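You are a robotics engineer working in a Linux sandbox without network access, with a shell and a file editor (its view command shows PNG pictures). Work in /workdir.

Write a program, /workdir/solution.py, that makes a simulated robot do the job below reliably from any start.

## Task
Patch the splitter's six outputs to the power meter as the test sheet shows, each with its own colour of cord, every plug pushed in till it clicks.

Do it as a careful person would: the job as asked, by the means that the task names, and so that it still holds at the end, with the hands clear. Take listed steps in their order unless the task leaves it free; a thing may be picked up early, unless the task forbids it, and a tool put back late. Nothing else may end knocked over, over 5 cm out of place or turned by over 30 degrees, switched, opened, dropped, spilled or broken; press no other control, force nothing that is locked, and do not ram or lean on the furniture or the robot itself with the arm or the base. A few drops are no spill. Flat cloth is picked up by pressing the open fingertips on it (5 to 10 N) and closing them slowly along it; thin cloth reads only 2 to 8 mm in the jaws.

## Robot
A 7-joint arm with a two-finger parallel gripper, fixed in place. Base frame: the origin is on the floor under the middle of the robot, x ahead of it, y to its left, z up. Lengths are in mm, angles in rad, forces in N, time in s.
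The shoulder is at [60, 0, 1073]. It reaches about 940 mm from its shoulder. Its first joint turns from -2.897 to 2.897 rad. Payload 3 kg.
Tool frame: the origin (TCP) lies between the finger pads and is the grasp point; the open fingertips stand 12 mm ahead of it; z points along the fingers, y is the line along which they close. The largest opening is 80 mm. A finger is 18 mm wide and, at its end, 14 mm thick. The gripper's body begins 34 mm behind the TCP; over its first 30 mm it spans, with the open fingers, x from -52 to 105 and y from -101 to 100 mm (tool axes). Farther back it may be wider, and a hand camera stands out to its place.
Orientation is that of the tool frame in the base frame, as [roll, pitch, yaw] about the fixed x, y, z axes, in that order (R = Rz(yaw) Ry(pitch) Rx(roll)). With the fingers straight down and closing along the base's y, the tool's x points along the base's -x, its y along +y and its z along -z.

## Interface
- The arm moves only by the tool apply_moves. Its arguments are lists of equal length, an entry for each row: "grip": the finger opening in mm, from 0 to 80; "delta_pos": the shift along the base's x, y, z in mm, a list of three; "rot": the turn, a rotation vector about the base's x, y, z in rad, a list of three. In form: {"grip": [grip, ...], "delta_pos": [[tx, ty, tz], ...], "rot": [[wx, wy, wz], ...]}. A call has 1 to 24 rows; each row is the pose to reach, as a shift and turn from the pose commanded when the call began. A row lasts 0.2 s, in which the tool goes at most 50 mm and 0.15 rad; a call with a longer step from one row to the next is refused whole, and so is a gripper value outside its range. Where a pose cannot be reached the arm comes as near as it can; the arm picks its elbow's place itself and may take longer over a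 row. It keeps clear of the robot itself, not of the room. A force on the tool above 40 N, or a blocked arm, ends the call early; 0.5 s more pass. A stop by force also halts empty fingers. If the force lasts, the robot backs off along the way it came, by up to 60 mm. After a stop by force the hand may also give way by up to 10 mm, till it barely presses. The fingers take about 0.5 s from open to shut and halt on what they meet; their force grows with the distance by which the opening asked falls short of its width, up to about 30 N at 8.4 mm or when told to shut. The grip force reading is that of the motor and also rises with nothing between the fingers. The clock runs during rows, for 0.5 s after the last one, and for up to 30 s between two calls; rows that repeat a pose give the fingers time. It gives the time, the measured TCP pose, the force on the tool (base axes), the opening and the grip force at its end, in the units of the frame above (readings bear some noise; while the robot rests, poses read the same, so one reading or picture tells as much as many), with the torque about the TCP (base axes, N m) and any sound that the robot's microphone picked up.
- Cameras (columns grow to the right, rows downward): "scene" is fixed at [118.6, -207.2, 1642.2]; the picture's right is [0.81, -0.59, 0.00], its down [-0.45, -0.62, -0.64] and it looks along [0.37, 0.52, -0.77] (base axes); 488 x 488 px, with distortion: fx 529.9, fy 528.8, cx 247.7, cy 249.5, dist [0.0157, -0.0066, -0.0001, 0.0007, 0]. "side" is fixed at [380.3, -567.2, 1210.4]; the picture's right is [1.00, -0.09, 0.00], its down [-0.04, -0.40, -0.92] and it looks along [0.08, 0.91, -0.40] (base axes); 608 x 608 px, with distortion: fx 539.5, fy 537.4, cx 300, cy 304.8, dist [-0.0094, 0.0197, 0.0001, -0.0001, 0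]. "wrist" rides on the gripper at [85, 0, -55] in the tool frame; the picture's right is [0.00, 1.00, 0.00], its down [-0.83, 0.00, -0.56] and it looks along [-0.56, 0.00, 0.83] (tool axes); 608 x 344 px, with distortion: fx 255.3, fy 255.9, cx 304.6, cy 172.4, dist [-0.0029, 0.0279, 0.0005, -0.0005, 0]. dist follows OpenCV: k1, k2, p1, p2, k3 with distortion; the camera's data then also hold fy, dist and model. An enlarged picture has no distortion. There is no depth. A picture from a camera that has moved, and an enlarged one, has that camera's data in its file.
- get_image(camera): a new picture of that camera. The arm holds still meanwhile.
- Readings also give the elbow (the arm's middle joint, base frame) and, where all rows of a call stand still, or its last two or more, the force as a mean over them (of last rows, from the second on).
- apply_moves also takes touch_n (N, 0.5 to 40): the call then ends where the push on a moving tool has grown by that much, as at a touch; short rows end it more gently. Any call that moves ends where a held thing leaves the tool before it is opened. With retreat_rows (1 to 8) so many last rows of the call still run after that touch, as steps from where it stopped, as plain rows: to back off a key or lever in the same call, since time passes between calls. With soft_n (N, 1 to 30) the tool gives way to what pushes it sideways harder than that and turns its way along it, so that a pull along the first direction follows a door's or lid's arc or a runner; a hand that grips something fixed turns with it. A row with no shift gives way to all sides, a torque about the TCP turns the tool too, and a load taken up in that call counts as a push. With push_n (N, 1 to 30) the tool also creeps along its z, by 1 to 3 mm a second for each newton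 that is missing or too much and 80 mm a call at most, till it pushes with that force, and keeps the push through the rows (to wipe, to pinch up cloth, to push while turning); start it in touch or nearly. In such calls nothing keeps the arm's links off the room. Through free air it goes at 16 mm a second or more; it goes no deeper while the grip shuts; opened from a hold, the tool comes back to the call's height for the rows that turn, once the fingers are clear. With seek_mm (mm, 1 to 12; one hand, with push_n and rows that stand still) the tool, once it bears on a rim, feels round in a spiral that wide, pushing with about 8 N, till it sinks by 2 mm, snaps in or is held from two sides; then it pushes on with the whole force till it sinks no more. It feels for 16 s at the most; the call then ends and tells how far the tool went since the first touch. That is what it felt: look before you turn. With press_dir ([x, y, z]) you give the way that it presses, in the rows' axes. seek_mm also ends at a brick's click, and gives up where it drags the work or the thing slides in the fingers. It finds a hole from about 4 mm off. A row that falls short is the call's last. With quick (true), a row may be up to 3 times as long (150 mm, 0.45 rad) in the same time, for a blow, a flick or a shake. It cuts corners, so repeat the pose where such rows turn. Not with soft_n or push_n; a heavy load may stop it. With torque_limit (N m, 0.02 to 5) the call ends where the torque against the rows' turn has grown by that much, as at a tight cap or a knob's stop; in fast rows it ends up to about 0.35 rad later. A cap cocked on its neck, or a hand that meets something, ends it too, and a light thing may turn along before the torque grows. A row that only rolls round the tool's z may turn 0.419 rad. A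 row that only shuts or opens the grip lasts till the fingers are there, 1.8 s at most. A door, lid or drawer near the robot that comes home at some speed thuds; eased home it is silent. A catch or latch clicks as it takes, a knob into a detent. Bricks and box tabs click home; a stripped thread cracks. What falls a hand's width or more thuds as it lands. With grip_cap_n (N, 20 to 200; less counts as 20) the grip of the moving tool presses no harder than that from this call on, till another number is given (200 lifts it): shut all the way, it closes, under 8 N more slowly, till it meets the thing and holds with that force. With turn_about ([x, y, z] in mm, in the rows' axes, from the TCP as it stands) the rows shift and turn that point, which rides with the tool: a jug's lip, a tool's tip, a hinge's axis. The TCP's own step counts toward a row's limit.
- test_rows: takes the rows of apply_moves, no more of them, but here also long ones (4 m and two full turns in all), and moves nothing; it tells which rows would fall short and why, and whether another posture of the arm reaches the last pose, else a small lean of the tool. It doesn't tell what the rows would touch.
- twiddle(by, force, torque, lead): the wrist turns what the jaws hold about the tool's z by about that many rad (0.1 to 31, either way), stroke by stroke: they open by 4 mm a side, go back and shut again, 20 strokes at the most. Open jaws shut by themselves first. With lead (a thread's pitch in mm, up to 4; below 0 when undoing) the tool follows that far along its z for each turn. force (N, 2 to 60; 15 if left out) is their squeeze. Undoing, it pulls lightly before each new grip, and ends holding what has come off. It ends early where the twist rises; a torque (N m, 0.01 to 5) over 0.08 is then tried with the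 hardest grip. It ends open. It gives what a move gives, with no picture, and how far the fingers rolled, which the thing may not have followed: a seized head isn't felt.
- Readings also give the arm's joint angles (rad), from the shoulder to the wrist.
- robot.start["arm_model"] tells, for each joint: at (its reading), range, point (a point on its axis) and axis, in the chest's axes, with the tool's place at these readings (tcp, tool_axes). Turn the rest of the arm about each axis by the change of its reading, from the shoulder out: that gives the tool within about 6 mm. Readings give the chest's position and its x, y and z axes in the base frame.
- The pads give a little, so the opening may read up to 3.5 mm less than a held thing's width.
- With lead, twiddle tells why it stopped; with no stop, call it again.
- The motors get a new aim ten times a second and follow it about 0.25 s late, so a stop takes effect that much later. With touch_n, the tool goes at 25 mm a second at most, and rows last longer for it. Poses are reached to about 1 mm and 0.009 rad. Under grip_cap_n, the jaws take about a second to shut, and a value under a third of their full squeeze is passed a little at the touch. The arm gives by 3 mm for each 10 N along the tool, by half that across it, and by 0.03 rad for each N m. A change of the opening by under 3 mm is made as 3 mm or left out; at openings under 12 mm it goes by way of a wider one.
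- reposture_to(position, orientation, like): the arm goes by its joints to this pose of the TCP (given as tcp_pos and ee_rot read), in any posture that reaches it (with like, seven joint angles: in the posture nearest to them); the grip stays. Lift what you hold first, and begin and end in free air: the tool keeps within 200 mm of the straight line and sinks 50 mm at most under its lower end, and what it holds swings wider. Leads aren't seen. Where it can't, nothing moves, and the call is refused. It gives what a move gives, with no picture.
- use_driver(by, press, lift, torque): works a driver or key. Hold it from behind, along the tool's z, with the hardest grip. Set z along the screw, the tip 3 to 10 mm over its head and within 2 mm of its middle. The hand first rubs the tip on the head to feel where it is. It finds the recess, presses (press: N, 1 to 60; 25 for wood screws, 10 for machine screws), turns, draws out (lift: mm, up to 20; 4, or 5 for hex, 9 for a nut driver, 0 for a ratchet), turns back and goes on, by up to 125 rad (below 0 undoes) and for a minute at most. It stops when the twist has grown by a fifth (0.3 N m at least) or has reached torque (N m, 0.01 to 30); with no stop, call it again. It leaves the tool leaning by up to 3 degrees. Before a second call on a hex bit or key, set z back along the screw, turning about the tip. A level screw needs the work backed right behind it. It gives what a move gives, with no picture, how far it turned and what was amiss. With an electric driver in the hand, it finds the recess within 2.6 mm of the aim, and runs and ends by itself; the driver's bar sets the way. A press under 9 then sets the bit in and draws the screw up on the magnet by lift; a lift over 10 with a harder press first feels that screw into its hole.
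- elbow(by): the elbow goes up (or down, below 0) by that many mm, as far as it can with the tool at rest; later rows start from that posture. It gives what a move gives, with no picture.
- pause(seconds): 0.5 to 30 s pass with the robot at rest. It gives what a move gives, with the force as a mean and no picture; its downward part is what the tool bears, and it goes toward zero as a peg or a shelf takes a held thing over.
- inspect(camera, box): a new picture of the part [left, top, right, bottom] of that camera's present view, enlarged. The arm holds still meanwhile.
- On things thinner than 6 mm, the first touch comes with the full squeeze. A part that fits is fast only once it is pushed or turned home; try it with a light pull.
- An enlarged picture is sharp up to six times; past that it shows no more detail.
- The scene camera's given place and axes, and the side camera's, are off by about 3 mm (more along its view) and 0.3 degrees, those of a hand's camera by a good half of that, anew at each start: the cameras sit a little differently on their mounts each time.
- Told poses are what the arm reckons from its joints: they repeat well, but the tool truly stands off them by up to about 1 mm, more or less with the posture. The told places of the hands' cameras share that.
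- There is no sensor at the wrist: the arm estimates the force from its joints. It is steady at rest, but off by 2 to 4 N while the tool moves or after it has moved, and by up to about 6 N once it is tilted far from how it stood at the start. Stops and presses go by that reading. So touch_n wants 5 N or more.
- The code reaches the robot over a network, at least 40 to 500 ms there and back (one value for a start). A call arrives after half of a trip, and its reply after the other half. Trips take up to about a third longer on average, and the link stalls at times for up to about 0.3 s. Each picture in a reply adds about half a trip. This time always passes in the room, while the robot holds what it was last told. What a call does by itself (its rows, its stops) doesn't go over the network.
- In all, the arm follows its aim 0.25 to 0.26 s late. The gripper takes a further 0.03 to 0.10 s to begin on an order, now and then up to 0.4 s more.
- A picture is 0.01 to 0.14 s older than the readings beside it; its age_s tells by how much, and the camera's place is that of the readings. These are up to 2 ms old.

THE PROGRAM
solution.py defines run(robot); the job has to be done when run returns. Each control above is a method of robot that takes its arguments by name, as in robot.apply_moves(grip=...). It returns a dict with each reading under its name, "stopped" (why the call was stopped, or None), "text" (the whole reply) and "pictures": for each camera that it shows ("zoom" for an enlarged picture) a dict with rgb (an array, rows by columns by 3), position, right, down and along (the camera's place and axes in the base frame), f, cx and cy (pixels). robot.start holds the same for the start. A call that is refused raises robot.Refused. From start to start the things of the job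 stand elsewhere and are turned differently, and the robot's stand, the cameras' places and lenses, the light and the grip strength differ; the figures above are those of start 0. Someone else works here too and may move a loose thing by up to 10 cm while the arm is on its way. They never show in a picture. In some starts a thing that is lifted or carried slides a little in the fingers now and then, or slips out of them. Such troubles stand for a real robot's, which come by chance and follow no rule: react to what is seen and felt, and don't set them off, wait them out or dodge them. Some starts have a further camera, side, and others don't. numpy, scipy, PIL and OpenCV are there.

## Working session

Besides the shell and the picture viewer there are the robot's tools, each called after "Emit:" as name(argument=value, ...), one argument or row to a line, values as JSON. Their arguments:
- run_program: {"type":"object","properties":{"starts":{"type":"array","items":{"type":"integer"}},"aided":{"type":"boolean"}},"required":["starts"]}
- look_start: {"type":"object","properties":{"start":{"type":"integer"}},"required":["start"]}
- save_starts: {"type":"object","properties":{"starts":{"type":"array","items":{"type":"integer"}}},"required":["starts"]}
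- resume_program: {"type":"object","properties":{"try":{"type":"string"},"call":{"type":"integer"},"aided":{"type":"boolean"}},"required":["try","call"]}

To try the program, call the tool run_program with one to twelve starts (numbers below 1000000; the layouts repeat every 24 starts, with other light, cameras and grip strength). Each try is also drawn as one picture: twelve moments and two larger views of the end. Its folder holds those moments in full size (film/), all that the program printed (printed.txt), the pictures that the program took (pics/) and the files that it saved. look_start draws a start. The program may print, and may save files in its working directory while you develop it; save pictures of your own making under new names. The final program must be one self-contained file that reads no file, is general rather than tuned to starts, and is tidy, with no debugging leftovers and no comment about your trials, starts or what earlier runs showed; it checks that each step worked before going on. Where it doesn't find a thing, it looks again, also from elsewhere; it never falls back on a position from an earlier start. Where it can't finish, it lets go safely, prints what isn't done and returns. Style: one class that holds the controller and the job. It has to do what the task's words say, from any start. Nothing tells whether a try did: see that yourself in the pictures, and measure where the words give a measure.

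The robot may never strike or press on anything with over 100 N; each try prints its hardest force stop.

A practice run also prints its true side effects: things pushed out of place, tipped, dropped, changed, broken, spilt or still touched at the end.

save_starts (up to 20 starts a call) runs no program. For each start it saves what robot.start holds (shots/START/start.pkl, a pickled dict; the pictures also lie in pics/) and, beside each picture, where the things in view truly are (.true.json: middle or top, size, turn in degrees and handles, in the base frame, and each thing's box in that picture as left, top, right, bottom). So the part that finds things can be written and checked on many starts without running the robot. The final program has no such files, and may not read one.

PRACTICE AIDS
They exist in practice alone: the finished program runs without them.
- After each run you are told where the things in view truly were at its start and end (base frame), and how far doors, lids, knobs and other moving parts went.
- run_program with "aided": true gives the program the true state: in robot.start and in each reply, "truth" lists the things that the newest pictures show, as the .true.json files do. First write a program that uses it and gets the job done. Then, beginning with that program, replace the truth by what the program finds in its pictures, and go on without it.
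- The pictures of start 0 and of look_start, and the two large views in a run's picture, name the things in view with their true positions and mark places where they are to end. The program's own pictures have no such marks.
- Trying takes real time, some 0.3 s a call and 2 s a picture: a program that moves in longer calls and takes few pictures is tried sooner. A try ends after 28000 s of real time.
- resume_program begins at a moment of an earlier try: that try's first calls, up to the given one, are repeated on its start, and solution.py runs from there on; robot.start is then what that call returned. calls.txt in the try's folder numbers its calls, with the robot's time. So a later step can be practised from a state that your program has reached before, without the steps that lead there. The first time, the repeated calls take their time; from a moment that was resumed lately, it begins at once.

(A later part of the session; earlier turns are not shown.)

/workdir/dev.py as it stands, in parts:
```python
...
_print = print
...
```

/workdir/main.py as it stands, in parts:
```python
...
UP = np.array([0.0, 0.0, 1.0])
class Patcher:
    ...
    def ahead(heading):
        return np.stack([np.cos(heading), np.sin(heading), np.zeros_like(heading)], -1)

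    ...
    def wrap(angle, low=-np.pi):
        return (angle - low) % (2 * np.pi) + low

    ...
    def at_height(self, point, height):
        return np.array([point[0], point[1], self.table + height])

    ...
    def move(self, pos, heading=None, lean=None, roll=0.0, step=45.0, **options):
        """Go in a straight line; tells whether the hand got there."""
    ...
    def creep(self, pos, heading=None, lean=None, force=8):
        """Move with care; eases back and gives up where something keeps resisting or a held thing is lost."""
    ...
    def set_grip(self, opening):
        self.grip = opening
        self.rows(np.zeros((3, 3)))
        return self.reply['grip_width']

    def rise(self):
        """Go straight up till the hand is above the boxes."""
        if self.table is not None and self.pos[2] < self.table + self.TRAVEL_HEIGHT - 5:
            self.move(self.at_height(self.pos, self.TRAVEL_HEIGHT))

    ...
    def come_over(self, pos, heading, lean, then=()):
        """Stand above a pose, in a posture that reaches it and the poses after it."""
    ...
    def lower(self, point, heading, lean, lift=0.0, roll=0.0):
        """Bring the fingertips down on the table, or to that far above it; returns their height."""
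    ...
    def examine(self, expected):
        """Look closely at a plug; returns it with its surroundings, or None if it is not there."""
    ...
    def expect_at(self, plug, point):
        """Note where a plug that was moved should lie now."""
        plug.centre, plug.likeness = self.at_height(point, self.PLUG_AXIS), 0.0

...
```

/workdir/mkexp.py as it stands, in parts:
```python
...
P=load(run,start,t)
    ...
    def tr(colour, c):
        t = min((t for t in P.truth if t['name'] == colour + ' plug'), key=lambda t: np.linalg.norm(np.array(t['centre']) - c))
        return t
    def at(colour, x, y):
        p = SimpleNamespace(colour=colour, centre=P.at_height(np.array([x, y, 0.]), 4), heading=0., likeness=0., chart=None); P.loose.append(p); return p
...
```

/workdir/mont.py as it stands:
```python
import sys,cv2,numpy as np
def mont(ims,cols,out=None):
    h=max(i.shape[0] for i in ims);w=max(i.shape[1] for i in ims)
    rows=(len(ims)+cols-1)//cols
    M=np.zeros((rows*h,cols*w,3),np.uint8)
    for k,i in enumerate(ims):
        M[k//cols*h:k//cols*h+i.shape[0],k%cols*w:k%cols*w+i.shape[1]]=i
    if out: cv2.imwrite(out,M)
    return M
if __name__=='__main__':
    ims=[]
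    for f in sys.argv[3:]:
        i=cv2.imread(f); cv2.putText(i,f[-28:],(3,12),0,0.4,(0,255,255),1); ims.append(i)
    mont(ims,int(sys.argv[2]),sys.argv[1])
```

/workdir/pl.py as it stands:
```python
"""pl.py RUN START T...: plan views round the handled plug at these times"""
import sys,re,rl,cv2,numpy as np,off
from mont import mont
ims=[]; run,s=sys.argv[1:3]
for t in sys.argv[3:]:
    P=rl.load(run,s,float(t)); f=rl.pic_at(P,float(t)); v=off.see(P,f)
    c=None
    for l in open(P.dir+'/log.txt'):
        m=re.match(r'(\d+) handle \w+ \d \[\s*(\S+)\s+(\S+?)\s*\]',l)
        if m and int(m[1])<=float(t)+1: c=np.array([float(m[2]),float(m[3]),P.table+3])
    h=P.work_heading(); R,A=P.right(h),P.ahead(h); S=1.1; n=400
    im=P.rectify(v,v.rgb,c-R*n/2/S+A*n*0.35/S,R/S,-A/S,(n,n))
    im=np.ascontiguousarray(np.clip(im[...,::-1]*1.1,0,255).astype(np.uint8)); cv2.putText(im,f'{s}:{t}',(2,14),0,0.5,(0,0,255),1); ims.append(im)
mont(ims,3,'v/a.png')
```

```bash
cd /workdir; cat > x1.txt <<'E'
plug = at('brown', 546, -70); out = []
def grab(plug, roll, lean):
    P.grip = 17.0; P.come_over(P.at_height(plug.centre, 15), plug.heading, lean)
    h = P.lower(plug.centre + P.ahead(plug.heading) * 1, plug.heading, lean, 0, roll); return f'r{roll} h{h:.1f} w{P.set_grip(0.0)}'
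def see():
    global plug
    t = tr('brown', plug.centre); out.append(f"\n{t['foot_top_z']} {np.degrees(P.wrap(plug.heading - np.radians(t['yaw'] + 90))):.0f} {np.degrees(plug.heading):.0f}")
for roll in (0.2, -0.2, 0.3, -0.3):
    plug = P.examine(plug); globals()['plug'] = plug; see(); out.append(grab(plug, roll, P.LEAN)); P.set_grip(20.0); P.rise()
for roll in (48, 48, -48, -48, -48, 0):
    plug = P.examine(plug); globals()['plug'] = plug
    if plug is None: out.append('lost'); break
    see(); out.append(grab(plug, 0, P.STEEP) + f' -> {roll}')
    goal = P.at_height(np.array([480., -60, 0]), 70); H = np.radians(-95)
    P.creep(P.pos + UP * 50); P.creep(goal, H)
    P.move(P.at_height(goal, 62), H, P.STEEP, np.radians(roll))
    P.set_grip(30.0); P.move(P.pos + UP * 70, roll=P.roll); P.expect_at(plug, goal)
_print(' '.join(out))
E
python3 mkexp.py 059 7 945 x1.txt; python3 pl.py 059 7 690 869 889 914 945 1211
```

```text
call 474
```

View /workdir/v/a.png

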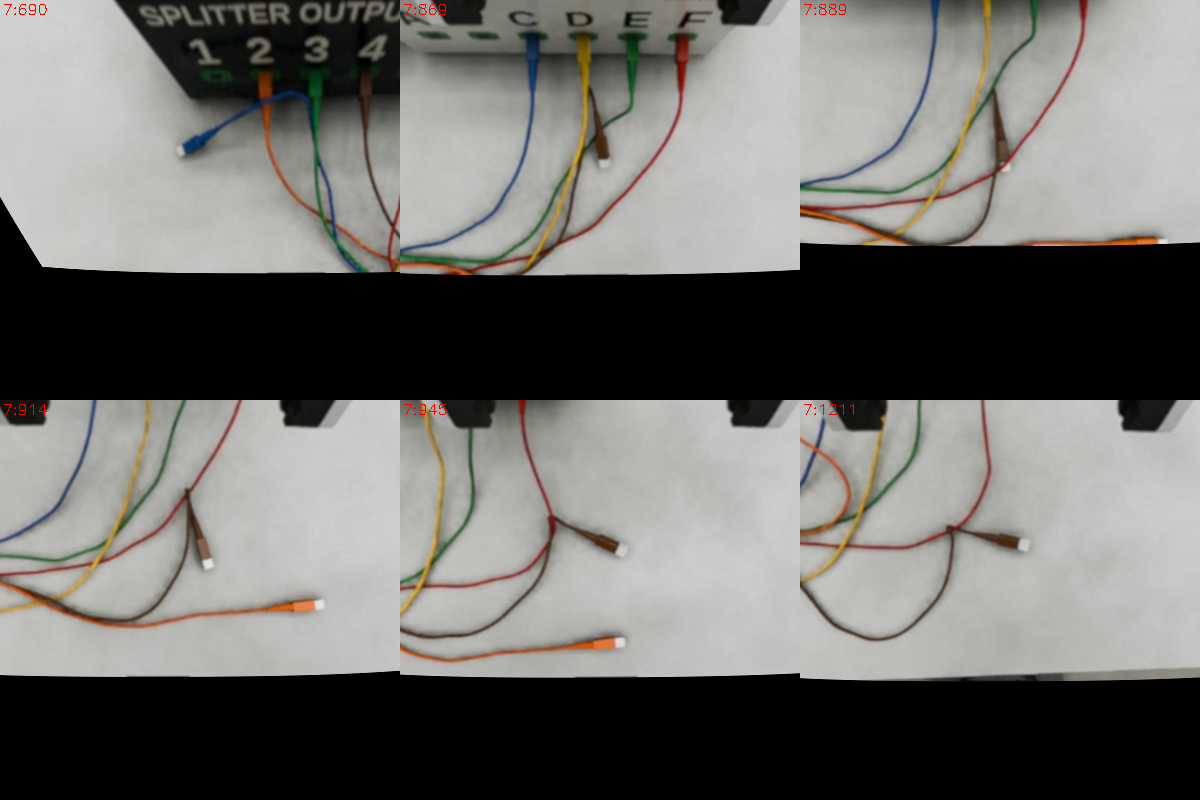

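Emit:
resume_program(
  try="059_start7",
  call=474,
  aided=true,
)

```text
start 7: the program ran to its end; ended at 1260 s after 141 calls; force stops 0; side effects: none; picture: runs/061_start7/film.png
truly, at the start (base frame, mm): blue patch cord middle [650.0, 341.0, 742.0]; blue plug middle [655.0, 638.0, 744.0], turned 0.0 degrees; blue plug middle [651.0, 44.0, 744.0], turned 175.0 degrees; orange patch cord middle [454.0, 66.0, 742.0]; orange plug middle [450.0, 364.0, 744.0], turned 1.0 degrees; orange plug middle [458.0, -232.0, 744.0], turned -179.0 degrees; green patch cord middle [659.0, 268.0, 742.0]; green plug middle [694.0, 563.0, 744.0], turned -7.0 degrees; green plug middle [623.0, -28.0, 744.0], turned 173.0 degrees; brown patch cord middle [547.0, 140.0, 742.0]; brown plug middle [534.0, 437.0, 744.0], turned 2.0 degrees; brown plug middle [560.0, -156.0, 744.0], turned -180.0 degrees; red patch cord middle [574.0, 214.0, 742.0]; red plug middle [575.0, 504.0, 744.0], turned -9.0 degrees; red plug middle [580.0, -80.0, 744.0], turned -179.0 degrees; yellow patch cord middle [581.0, 220.0, 742.0]
truly, at the end (base frame, mm): blue patch cord middle [567.0, 284.0, 752.0]; blue plug middle [687.0, 461.0, 782.0], turned -91.0 degrees; blue plug middle [675.0, 98.0, 782.0], turned -93.0 degrees; orange patch cord middle [527.0, 216.0, 750.0]; orange plug middle [687.0, 423.0, 782.0], turned -91.0 degrees; orange plug middle [459.0, -65.0, 744.0], turned -178.0 degrees; green patch cord middle [557.0, 212.0, 751.0]; green plug middle [686.0, 386.0, 782.0], turned -91.0 degrees; green plug middle [670.0, 22.0, 781.0], turned -95.0 degrees; brown patch cord middle [531.0, 145.0, 751.0]; brown plug middle [685.0, 347.0, 782.0], turned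 -91.0 degrees; brown plug middle [483.0, -102.0, 747.0], turned 155.0 degrees; red patch cord middle [549.0, 142.0, 757.0]; red plug middle [684.0, 310.0, 782.0], turned -91.0 degrees; red plug middle [669.0, -16.0, 782.0], turned -93.0 degrees; yellow patch cord middle [538.0, 193.0, 751.0]

[740.0, 752.0] 179 -117 r0.2 h0.0 w7.5 
[740.0, 752.0] 178 -126 r-0.2 h-0.3 w10.1 
[740.0, 752.0] 179 -126 r0.3 h-0.2 w7.5 
[740.0, 752.0] 179 -127 r-0.3 h-0.5 w0.0 
[740.0, 751.0] 179 -140 r0 h0.1 w8.1 -> 48 
[740.0, 752.0] 179 -142 r0 h0.4 w7.2 -> 48 
[739.0, 753.0] 19 -133 r0 h0.1 w7.2 -> -48 
[740.0, 754.0] 0 -144 r0 h0.3 w8.1 -> -48 
[739.0, 754.0] 1 -114 r0 h7.3 w7.5 -> -48 
[739.0, 754.0] 0 -112 r0 h7.4 w7.5 -> 0
```

```bash
cd /workdir; sed -i 's/A\*n\*0.35\/S/A*n*0.55\/S/; s/S=1.1/S=0.95/' pl.py; python3 pl.py 059 7 187 244 389 592 640 803
```

```text
(no output)
```

View /workdir/v/a.png

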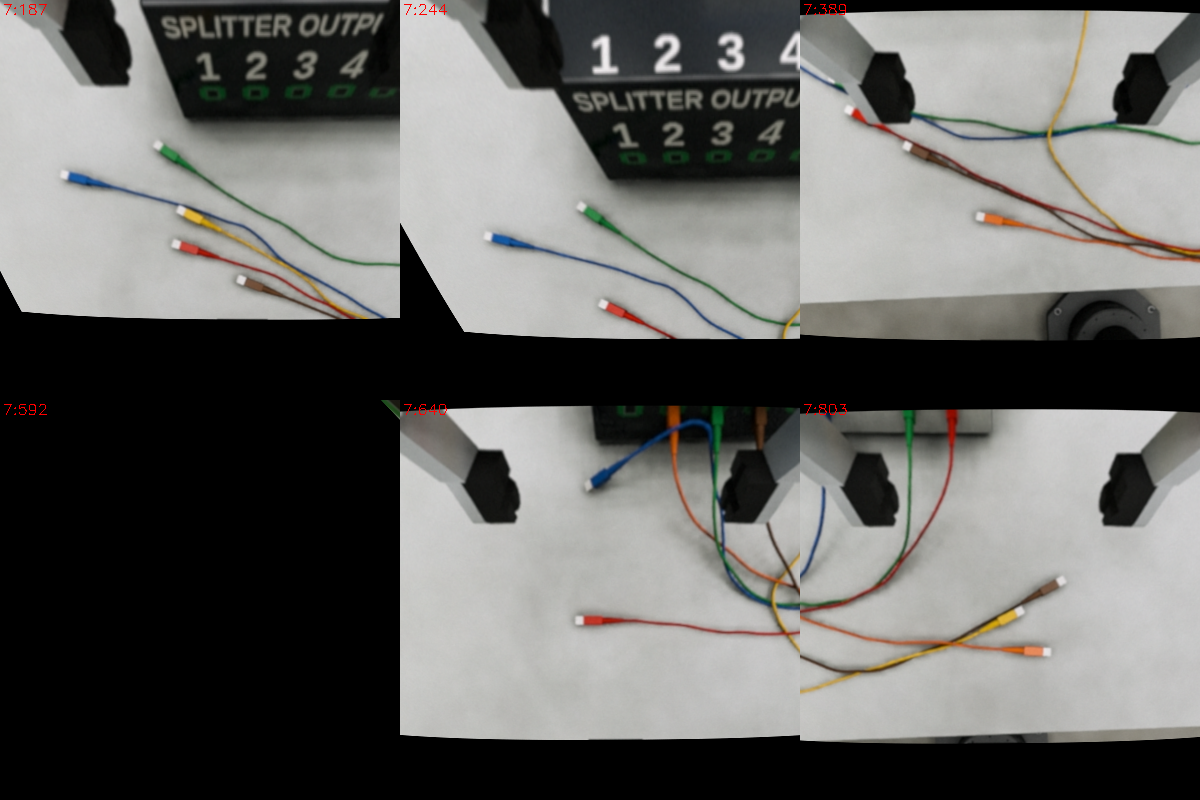

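```bash
cd /workdir; wc -l main.py; ls; sed -n 1,420p main.py
```

```text
1684 main.py
L
boxes.pkl
col.npy
col.py
crop.py
dev.py
e1.py
e2.py
e3.py
ed.py
exp.py
exp2.py
fit.py
geo.py
kin.py
last.py
lat.py
lg.py
lg.sh
lib.py
main.py
main_v1.py
main_v2.py
main_v3.py
mk.py
mkexp.py
mont.py
off.py
pics
pl.py
pm.py
pr.py
rk.py
rl.py
rows.py
runs
seeks.py
sh.py
sheet_t.py
shots
solution.py
start0
stats.py
stg.py
t1.py
t2.py
t3.py
t4.py
t5.py
t6.py
t7.py
t8.py
t9.py
v
x1.txt
xall.txt
"""Patch the splitter's six outputs to the power meter as the test sheet shows.

Everything is seen with the wrist camera. The hand's attitude is a heading (the way the fingers
lean, with the camera trailing) and a lean from the vertical. Units are mm, rad and N.
"""
from collections import Counter
from types import SimpleNamespace

import cv2
import numpy as np
from scipy.ndimage import map_coordinates, median_filter
from scipy.optimize import linear_sum_assignment, minimize
from scipy.spatial.transform import Rotation

UP = np.array([0.0, 0.0, 1.0])


class Patcher:
    # The splitter and the meter.
    BOX_WIDTH, BOX_DEPTH, BOX_HEIGHT = 260.0, 170.0, 111.0
    PITCH, SOCKET_HEIGHT, SOCKET_DEPTH = 38.0, 42.0, 7.7
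    FOOT_ACROSS, FOOT_DEPTHS = 106.0, (24.0, 146.0)
    FREE_DEPTH = 125.0      # beside the boxes the table is bare this far behind their fronts
    PROUD_LIMIT = 15.0      # how far a box may stand ahead of its neighbour before the hand meets it
    NUDGE_LIMIT = 42.0      # how far a box's middle may be moved to make room
    LIFT_LIMIT = 44.0       # and how far to free a cord

    # The cords: hue in degrees, its tolerance, and the chroma of a plug against the table.
    COLOURS = {'red': (3, 8, 0.70), 'orange': (23, 8, 0.80), 'brown': (24, 10, 0.33),
               'yellow': (44, 9, 0.62), 'green': (133, 25, 0.40), 'blue': (215, 25, 0.50)}
    PLUG_HALF_LENGTH, PLUG_AXIS, SEATED_LENGTH = 25.0, 4.0, 55.0
    CORD_LENGTH = 605.0     # from the middle of one plug to that of the other
    CORD_SPAN = 520.0       # how far from its socket a seated cord's free plug may be taken
    SURE_LIKENESS = 0.86    # how well an outline has to match to be taken for a plug

    # The hand and the arm.
    LEAN = np.radians(27)   # the camera clears the table and the hand clears a box's upper edge
    CAMERA = np.array([85.0, 0.0, -55.0])
    CAMERA_PITCH = np.radians(34)
    PAD_EDGE, PAD_WIDTH = np.array([7.8, 0.0, 11.2]), 17.8
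    STEEP, FACE_LEAN, RAKE_LEAN, DRAG_LEAN = np.radians((8, 15, 22, 30))
    OPENING = 20.0
    OVER_CORDS = 3.7        # fingertips this far above the table pass over a cord
    TRAVEL_HEIGHT, CARRY_HEIGHT = 140.0, 90.0
    TWIST, TWIST_HEIGHT = np.radians(72), 100.0
    STIFFNESS = 2.4
    AT_MOUTH = -5.8         # a plug that stops this short of its seat has not entered the socket
    SHOULDER = np.array([60.0, 0.0, 1073.0])
    WRIST_REACH = 700.0

    def __init__(self, robot):
        self.robot = robot
        self.grip = 80.0
        self.gains = None           # white balance
        self.mount = np.zeros(3)    # error of the camera's place, in the tool frame
        self.table = None
        self.boxes = []             # the splitter, then the meter
        self.sheet = {}             # colour -> (splitter socket, meter socket)
        self.loose = []             # plugs last seen lying on the table
        self.plugged = set()        # (colour, index of the box)
        self.unlatched = set()      # those of them that were not heard to click
        self.tries = Counter()      # (colour, index of the box, kind of step) -> how often it was taken
        self.rolled = set()         # (colour, index of the box) of plugs that lie on their side
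        self.widths = [7.9]         # what the jaws read on plugs that went in
        self.snags = [[], []]       # for each box, the cords that are caught behind a front foot
        self.misses = []            # places where a plug was sought in vain
        self.least_likeness = self.SURE_LIKENESS
        self.area = None            # outline of the table
        self.clicks = self.pops = 0
        self.chance = np.random.default_rng(0)
        self.hull = self.hand_points()
        self.note(robot.start)

    # ------------------------------------------------------------------ geometry

    @staticmethod
    def ahead(heading):
        return np.stack([np.cos(heading), np.sin(heading), np.zeros_like(heading)], -1)

    @staticmethod
    def right(heading):
        return np.stack([np.sin(heading), -np.cos(heading), np.zeros_like(heading)], -1)

    @staticmethod
    def wrap(angle, low=-np.pi):
        return (angle - low) % (2 * np.pi) + low

    @staticmethod
    def attitude(heading, lean, roll=0.0):
        return Rotation.from_euler('ZXY', [heading, roll, np.pi - lean])

    @staticmethod
    def tip_drop(lean):
        """How far the fingers' lowest edge lies below the TCP."""
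        return 12 * np.cos(lean) + 9 * abs(np.sin(lean))

    def azimuth(self, point):
        return np.arctan2(point[1] - self.SHOULDER[1], point[0] - self.SHOULDER[0])

    def radius(self, point):
        return np.linalg.norm((point - self.SHOULDER)[:2])

    def at_height(self, point, height):
        return np.array([point[0], point[1], self.table + height])

    def socket(self, box, index):
        return box.centre + self.right(box.heading) * self.PITCH * (index - 2.5)

    def socket_for(self, colour, end):
        return self.socket(self.boxes[end], self.sheet[colour][end])

    def on_box(self, box, points):
        """How far points lie behind a box's front and to the right of its middle."""
        return (points - box.centre) @ self.ahead(box.heading), (points - box.centre) @ self.right(box.heading)

    def nearest_box(self, point):
        return min(self.boxes, key=lambda box: np.linalg.norm(box.centre - point))

    def work_heading(self):
        return np.arctan2(*sum(self.ahead(box.heading) for box in self.boxes)[1::-1])

    def work_point(self, back, across):
        """A point of the table, that far in front of the boxes and to the right of their middle."""
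        heading = self.work_heading()
        middle = (self.boxes[0].centre + self.boxes[1].centre) / 2
        return self.at_height(middle - self.ahead(heading) * back + self.right(heading) * across, 0)

    @staticmethod
    def hand_points():
        """Points on the outline of the fingers, the hand, its camera and the wrist (tool frame)."""
        points = [(x, y * wide, z) for x in (-9, 9) for wide, z in ((24, 12), (30, -10), (36, -30))
                  for y in (-1, -0.5, 0, 0.5, 1)]
        for y in np.linspace(-101, 101, 15):
            taper = 7 if abs(y) > 95 else 0
            points += [(side * (x - taper), y, z) for side in (-1, 1)
                       for x, z in ((18, -34), (28, -60), (31, -100))]
        points += [(x, y, z) for y in (-15, 0, 15)
                   for x, z in ((-52, -43), (-52, -83), (45, -40), (67, -37), (89, -34), (106, -59))]
        for angle in np.linspace(0, 2 * np.pi, 12, endpoint=False):
            points += [(r * np.cos(angle), r * np.sin(angle), z) for r, z in ((48, -115), (100, -190))]
        return np.array(points, float)

    def box_gap(self, points):
        """Level distance of points from the boxes."""
        gaps = []
        for box in self.boxes:
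            depth, across = self.on_box(box, points)
            beside = abs(across) - self.BOX_WIDTH / 2
            gaps.append(np.where(beside > 0, np.hypot(beside, np.minimum(depth, 0)), -depth))
        return np.min(gaps, axis=0)

    def clearance(self, pos, heading, lean, roll=0.0):
        """The least distance of the hand in that pose from the boxes, their plugs and what stands behind."""
        points = pos + self.attitude(heading, lean, roll).apply(self.hull)
        height = points[:, 2] - self.table
        depth = (points - self.work_point(0, 0)) @ self.ahead(self.work_heading())
        gaps = [self.box_gap(points[height < self.BOX_HEIGHT + 3]), self.FREE_DEPTH - depth[height < 250]]
        low = points[height < self.SOCKET_HEIGHT + 10]
        for colour, end in self.plugged:
            depth, across = self.on_box(self.boxes[end], low)
            across = across - self.PITCH * (self.sheet[colour][end] - 2.5)
            gaps.append(np.hypot(across, np.minimum(depth + self.SEATED_LENGTH, 0)) - 8)
        return np.concatenate(gaps).min(initial=np.inf)

    def in_reach(self, pos, heading, lean):
        """Whether the wrist can stand where that pose needs it."""
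        axis = self.attitude(heading, lean).apply(UP)
        flange = pos - 207 * axis - self.SHOULDER
        wrist = np.hypot(flange @ axis, np.linalg.norm(np.cross(flange, axis)) - 88)
        turn = self.wrap(heading - self.azimuth(pos), np.radians(-125))
        return (wrist < self.WRIST_REACH and turn < np.radians(170)
                and self.radius(pos) > 272 + (20 + 60 * lean) * np.cos(turn))

    # ------------------------------------------------------------------ moving

    def listen(self, reply):
        """Count the latches that took and those that let go."""
        self.clicks += str(reply.get('heard')).count('snap')
        self.pops += str(reply.get('heard')).count('pop')
        if reply.get('heard') or reply.get('stopped'): print('      @', round(reply['time']), reply.get('heard'), str(reply.get('stopped'))[:70], np.round(reply.get('force', 0)).tolist())  # DBG
        return reply

    def note(self, reply):
        self.reply = self.listen(reply)
        self.pos = np.array(reply['tcp_pos'], float)
        self.rot = Rotation.from_euler('xyz', reply['ee_rot'])
        self.force = np.array(reply['force'], float)
        self.heading, self.roll, pitch = self.rot.as_euler('ZXY')
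        self.lean = self.wrap(np.pi - pitch)

    def rows(self, shifts, turns=None, **options):
        shifts = np.array(shifts, float)
        turns = np.zeros_like(shifts) if turns is None else np.array(turns)
        self.note(self.robot.apply_moves(grip=[self.grip] * len(shifts), delta_pos=shifts.tolist(),
                                         rot=turns.tolist(), **options))

    def turn_between(self, start, start_heading, end, end_heading):
        """The change of heading between two poses, the way round that the wrist allows."""
        low = np.radians(-160)
        swing = self.wrap(self.azimuth(end) - self.azimuth(start))
        return (swing + self.wrap(end_heading - self.azimuth(end), low)
                - self.wrap(start_heading - self.azimuth(start), low))

    def move(self, pos, heading=None, lean=None, roll=0.0, step=45.0, **options):
        """Go in a straight line; tells whether the hand got there."""
        heading = self.heading if heading is None else heading
        lean = self.lean if lean is None else lean
        start, angles = self.pos, np.array([self.heading, self.lean, self.roll])
        change = np.array([self.turn_between(start, self.heading, pos, heading), lean - self.lean, roll - self.roll])
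        angle = np.hypot(change[0], np.abs(change[1:]).sum()) + abs(change[0]) * abs(np.sin(self.roll))
        count = int(max(np.linalg.norm(pos - start) / step, angle / 0.12)) + 1
        shares = np.append(np.arange(1, count + 1) / count, 1)
        for part in np.array_split(shares, (len(shares) + 19) // 20):
            places = start + np.outer(part, pos - start)
            turns = [(self.attitude(*angles + share * change) * self.rot.inv()).as_rotvec() for share in part]
            aim = Rotation.from_rotvec(turns[-1]) * self.rot
            self.rows(places - self.pos, turns, **options)
            if (self.reply['stopped'] or np.linalg.norm(places[-1] - self.pos) > 4
                    or (aim * self.rot.inv()).magnitude() > 0.02):
                return False
        return True

    def settle(self, pos, heading, lean, tolerance=0.6):
        """Go there and work off what is left of the error."""
        for _ in range(4):
            if not self.move(pos, heading, lean, step=25) and self.reply['stopped']:
                return False
            if np.abs(pos - self.pos).max() <= tolerance:
                break
        return np.linalg.norm(pos - self.pos) < 2.5

    def creep(self, pos, heading=None, lean=None, force=8):
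        """Move with care; eases back and gives up where something keeps resisting or a held thing is lost."""
        heading = self.heading if heading is None else heading
        lean = self.lean if lean is None else lean
        rest, way = self.force, (pos - self.pos) / max(np.linalg.norm(pos - self.pos), 1)
        for attempt in range(4):
            start = self.pos
            if self.move(pos, heading, lean, step=20, touch_n=force):
                return True
            if 'force' not in str(self.reply['stopped']):
                return False
            if ((rest - self.force) @ way > 5.5 or np.linalg.norm(self.force - rest) > 9
                    or (attempt and np.linalg.norm(self.pos - start) < 10)):
                break
        self.rows([-way * 4, -way * 6])
        return False

        self.grip = opening
        self.rows(np.zeros((3, 3)))
        return self.reply['grip_width']

    def rise(self):
        """Go straight up till the hand is above the boxes."""
        if self.table is not None and self.pos[2] < self.table + self.TRAVEL_HEIGHT - 5:
            self.move(self.at_height(self.pos, self.TRAVEL_HEIGHT))

    def reposture(self, heading):
        """Unwind the arm above the middle of the work, ready for that heading."""
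        self.rise()
        home = self.work_point(200, 0) + UP * 280
        home[:2] = self.SHOULDER[:2] + 430 * self.ahead(self.azimuth(home))[:2]
        self.move(home)
        turn = self.wrap(heading - self.azimuth(home), np.radians(-160))
        like = [self.azimuth(home) - 0.4 * turn, 0.3, 0.4 * turn, 2.2, 0.0, 0.7, -0.85 * turn]
        try:
            self.note(self.robot.reposture_to(position=home.tolist(), like=like, orientation=self.attitude(
                heading, np.radians(10)).as_euler('xyz').tolist()))
        except self.robot.Refused:
            pass

    def travel(self, pos, heading, lean):
        """Take the empty hand to a pose above the boxes."""
        self.rise()
        if self.move(pos, heading, lean) or self.move(pos, heading, lean):
            return True
        if len(self.boxes) < 2:
            return False
        self.reposture(heading)
        return self.move(pos, heading, lean)

    def can_follow(self, poses):
        """Whether the arm gets through these poses (position, heading, lean) from its posture."""
        pos, heading, lean = self.pos, self.heading, self.lean
        shifts, turns = [], []
        for end, end_heading, end_lean in poses:
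            turn = self.turn_between(pos, heading, end, end_heading)
            for share in (0.5, 1.0):
                shifts.append((pos + share * (end - pos) - self.pos).tolist())
                turns.append((self.attitude(heading + share * turn, lean + share * (end_lean - lean))
                              * self.rot.inv()).as_rotvec().tolist())
            pos, heading, lean = end, end_heading, end_lean
        answer = self.robot.test_rows(grip=[self.grip] * len(shifts), delta_pos=shifts, rot=turns)
        return 'would fall short' not in answer

    def come_over(self, pos, heading, lean, then=()):
        """Stand above a pose, in a posture that reaches it and the poses after it."""
        above = self.at_height(pos, self.TRAVEL_HEIGHT)
        path = [(pos, heading, lean), *then]
        if self.travel(above, heading, lean) and self.can_follow(path):
            return True
        self.reposture(heading)
        return self.move(above, heading, lean) and self.can_follow(path)

    def lower(self, point, heading, lean, lift=0.0, roll=0.0):
        """Bring the fingertips down on the table, or to that far above it; returns their height."""
        floor = self.at_height(point, self.tip_drop(lean))
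        if self.clearance(floor, heading, lean) > 110:
            self.move(floor + UP * 18, heading, lean, step=30)
        elif not self.creep(floor + UP * 14, heading, lean, 7):
            return self.pos[2] - floor[2]
        self.settle(floor + UP * 12, heading, lean, 0.8)
        if roll:
            floor = floor + self.right(heading) * 10 * np.sin(roll) + UP * (self.grip / 2 + 14) * abs(np.sin(roll))
            self.move(floor + UP * 8, heading, lean, roll)
        self.move(floor + UP * (lift or -5), heading, lean, roll, step=2, touch_n=6 if lift else 5)
        height = self.pos[2] - floor[2]
        if not (lift or roll) and self.reply['stopped'] and height < 1.5:
            self.table += 0.3 * height
        return height

    # ------------------------------------------------------------------ pictures

    def picture(self, box=None):
        """A white-balanced picture of the wrist camera, or of a part of its view, with its geometry."""
        if box is None:
            data = self.listen(self.robot.get_image(camera='wrist'))['pictures']['wrist']
        else:
            data = self.listen(self.robot.inspect(camera='wrist', box=[int(edge) for edge in box]))['pictures']['zoom']
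        return self.develop(data)

    def close_up(self, view, point, width):
        """An enlarged picture round a point of the present view; that many of its pixels wide."""
        half = np.array([width, width * 0.8]) / 2
        middle = np.clip(self.project(view, point), half, view.rgb.shape[1::-1] - half)
        return self.picture([*(middle - half), *(middle + half)])

    def develop(self, data):
        rgb = np.asarray(data['rgb'], np.float32)
        grey = rgb.mean(2)
        plain = (grey >= np.percentile(grey, 55)) & (np.ptp(rgb, axis=2) < 0.25 * grey) & (rgb.max(2) < 250)
        white = np.median(rgb[plain], axis=0) if plain.any() else np.full(3, grey.max())
        gains = white.mean() / white if self.gains is None else self.gains
        u, _, v = np.linalg.svd(np.array([data['right'], data['down'], data['along']], float))
        return SimpleNamespace(
            rgb=rgb * np.float32(gains * 180 / white.mean()), gains=gains, axes=u @ v,
            eye=np.array(data['position'], float) + self.rot.apply(self.mount),
            matrix=np.array([[data['f'], 0, data['cx']], [0, data.get('fy', data['f']), data['cy']], [0, 0, 1.0]]),
            dist=np.array(data.get('dist', np.zeros(5)), float))

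    @staticmethod
    def project(view, points):
        local = (points - view.eye) @ view.axes.T
        depth = np.maximum(local[..., 2], 1.0)
        x, y = local[..., 0] / depth, local[..., 1] / depth
        k1, k2, p1, p2, _ = view.dist
        square = np.minimum(x * x + y * y, 2.5)
        scale = 1 + k1 * square + k2 * square ** 2
        u = x * scale + 2 * p1 * x * y + p2 * (square + 2 * x * x)
        v = y * scale + 2 * p2 * x * y + p1 * (square + 2 * y * y)
        return np.stack([u, v], -1) * np.diag(view.matrix)[:2] + view.matrix[:2, 2]

    @staticmethod
    def rays(view, pixels):
        flat = cv2.undistortPoints(np.array(pixels, float).reshape(-1, 1, 2), view.matrix, view.dist)[:, 0]
        return np.c_[flat, np.ones(len(flat))] @ view.axes

    @staticmethod
    def sample(image, pixels):
        return map_coordinates(image, [pixels[..., 1], pixels[..., 0]], order=1)

    def rectify(self, view, image, origin, across, down, size):
        """Resample an image of the view on a plane grid of size (columns, rows)."""
        columns, rows = np.meshgrid(np.arange(size[0]), np.arange(size[1]))
        pixels = self.project(view, origin + columns[..., None] * across + rows[..., None] * down)
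        return cv2.remap(image, pixels.astype(np.float32), None, cv2.INTER_LINEAR)

    def colours_at(self, view, points):
        pixels = self.project(view, points)
        return np.stack([self.sample(view.rgb[..., channel], pixels) for channel in range(3)], -1)

    def aim_at(self, point, height, heading, opening=80.0):
        """Put the camera that far above a point, or as near as it gets, and take a picture."""
        reach = np.clip(self.radius(point) - 20, 270, 650)
        eye = self.SHOULDER + self.ahead(self.azimuth(point)) * reach
        eye[2] = point[2] + height
        lean = np.arctan2((point - eye) @ self.ahead(heading), height) - self.CAMERA_PITCH + np.radians(6)
        lean = max(lean, np.radians(-30))
        self.grip = opening
        self.travel(eye - self.attitude(heading, lean).apply(self.CAMERA), heading, lean)
        return self.picture()

    def calibrate_mount(self):
        """Find how the camera sits on its mount from how it sees the shut pads against the table."""
        self.aim_at(self.work_point(230, 0), 250, self.work_heading(), opening=0.0)
        view = self.picture([239, 214, 371, 289])
        edge = self.pos + self.rot.apply(self.PAD_EDGE)
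        across, down, along = view.axes
        grey = self.rectify(view, view.rgb.mean(2), edge - 15 * across - 5 * down, across / 10, down / 10, (301, 161))
        by_row, by_column = np.gradient(cv2.GaussianBlur(grey, (0, 0), 1.5))

        def peak(profile):
            weights = np.maximum(profile - 0.5 * profile.max(), 0)
            weights[abs(np.arange(len(profile)) - profile.argmax()) > 5] = 0
            return np.average(np.arange(len(profile)), weights=weights)

        top = peak(np.median(-by_row[:100, 100:200], axis=1))
        band = by_column[int(top) + 36:int(top) + 57].mean(0)
        left, right = peak(-band[:150]), 150 + peak(band[150:])
        sight = edge - view.eye + across * ((left + right) / 2 - 150) / 10 + down * (top - 50) / 10
        error = edge - sight * self.PAD_WIDTH / ((right - left) / 10) - view.eye
        print('pads', np.round([top, left, right], 1), 'mount', self.rot.inv().apply(error).round(2))  # DBG
        if np.linalg.norm(error) < 7:
            self.mount = self.rot.inv().apply(error)
            for box in self.boxes:
                box.centre = box.centre + self.attitude(box.heading, self.FACE_LEAN).apply(self.mount)
            self.table = np.mean([box.centre[2] for box in self.boxes]) - self.SOCKET_HEIGHT
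        print('table', round(self.table, 2))  # DBG
```

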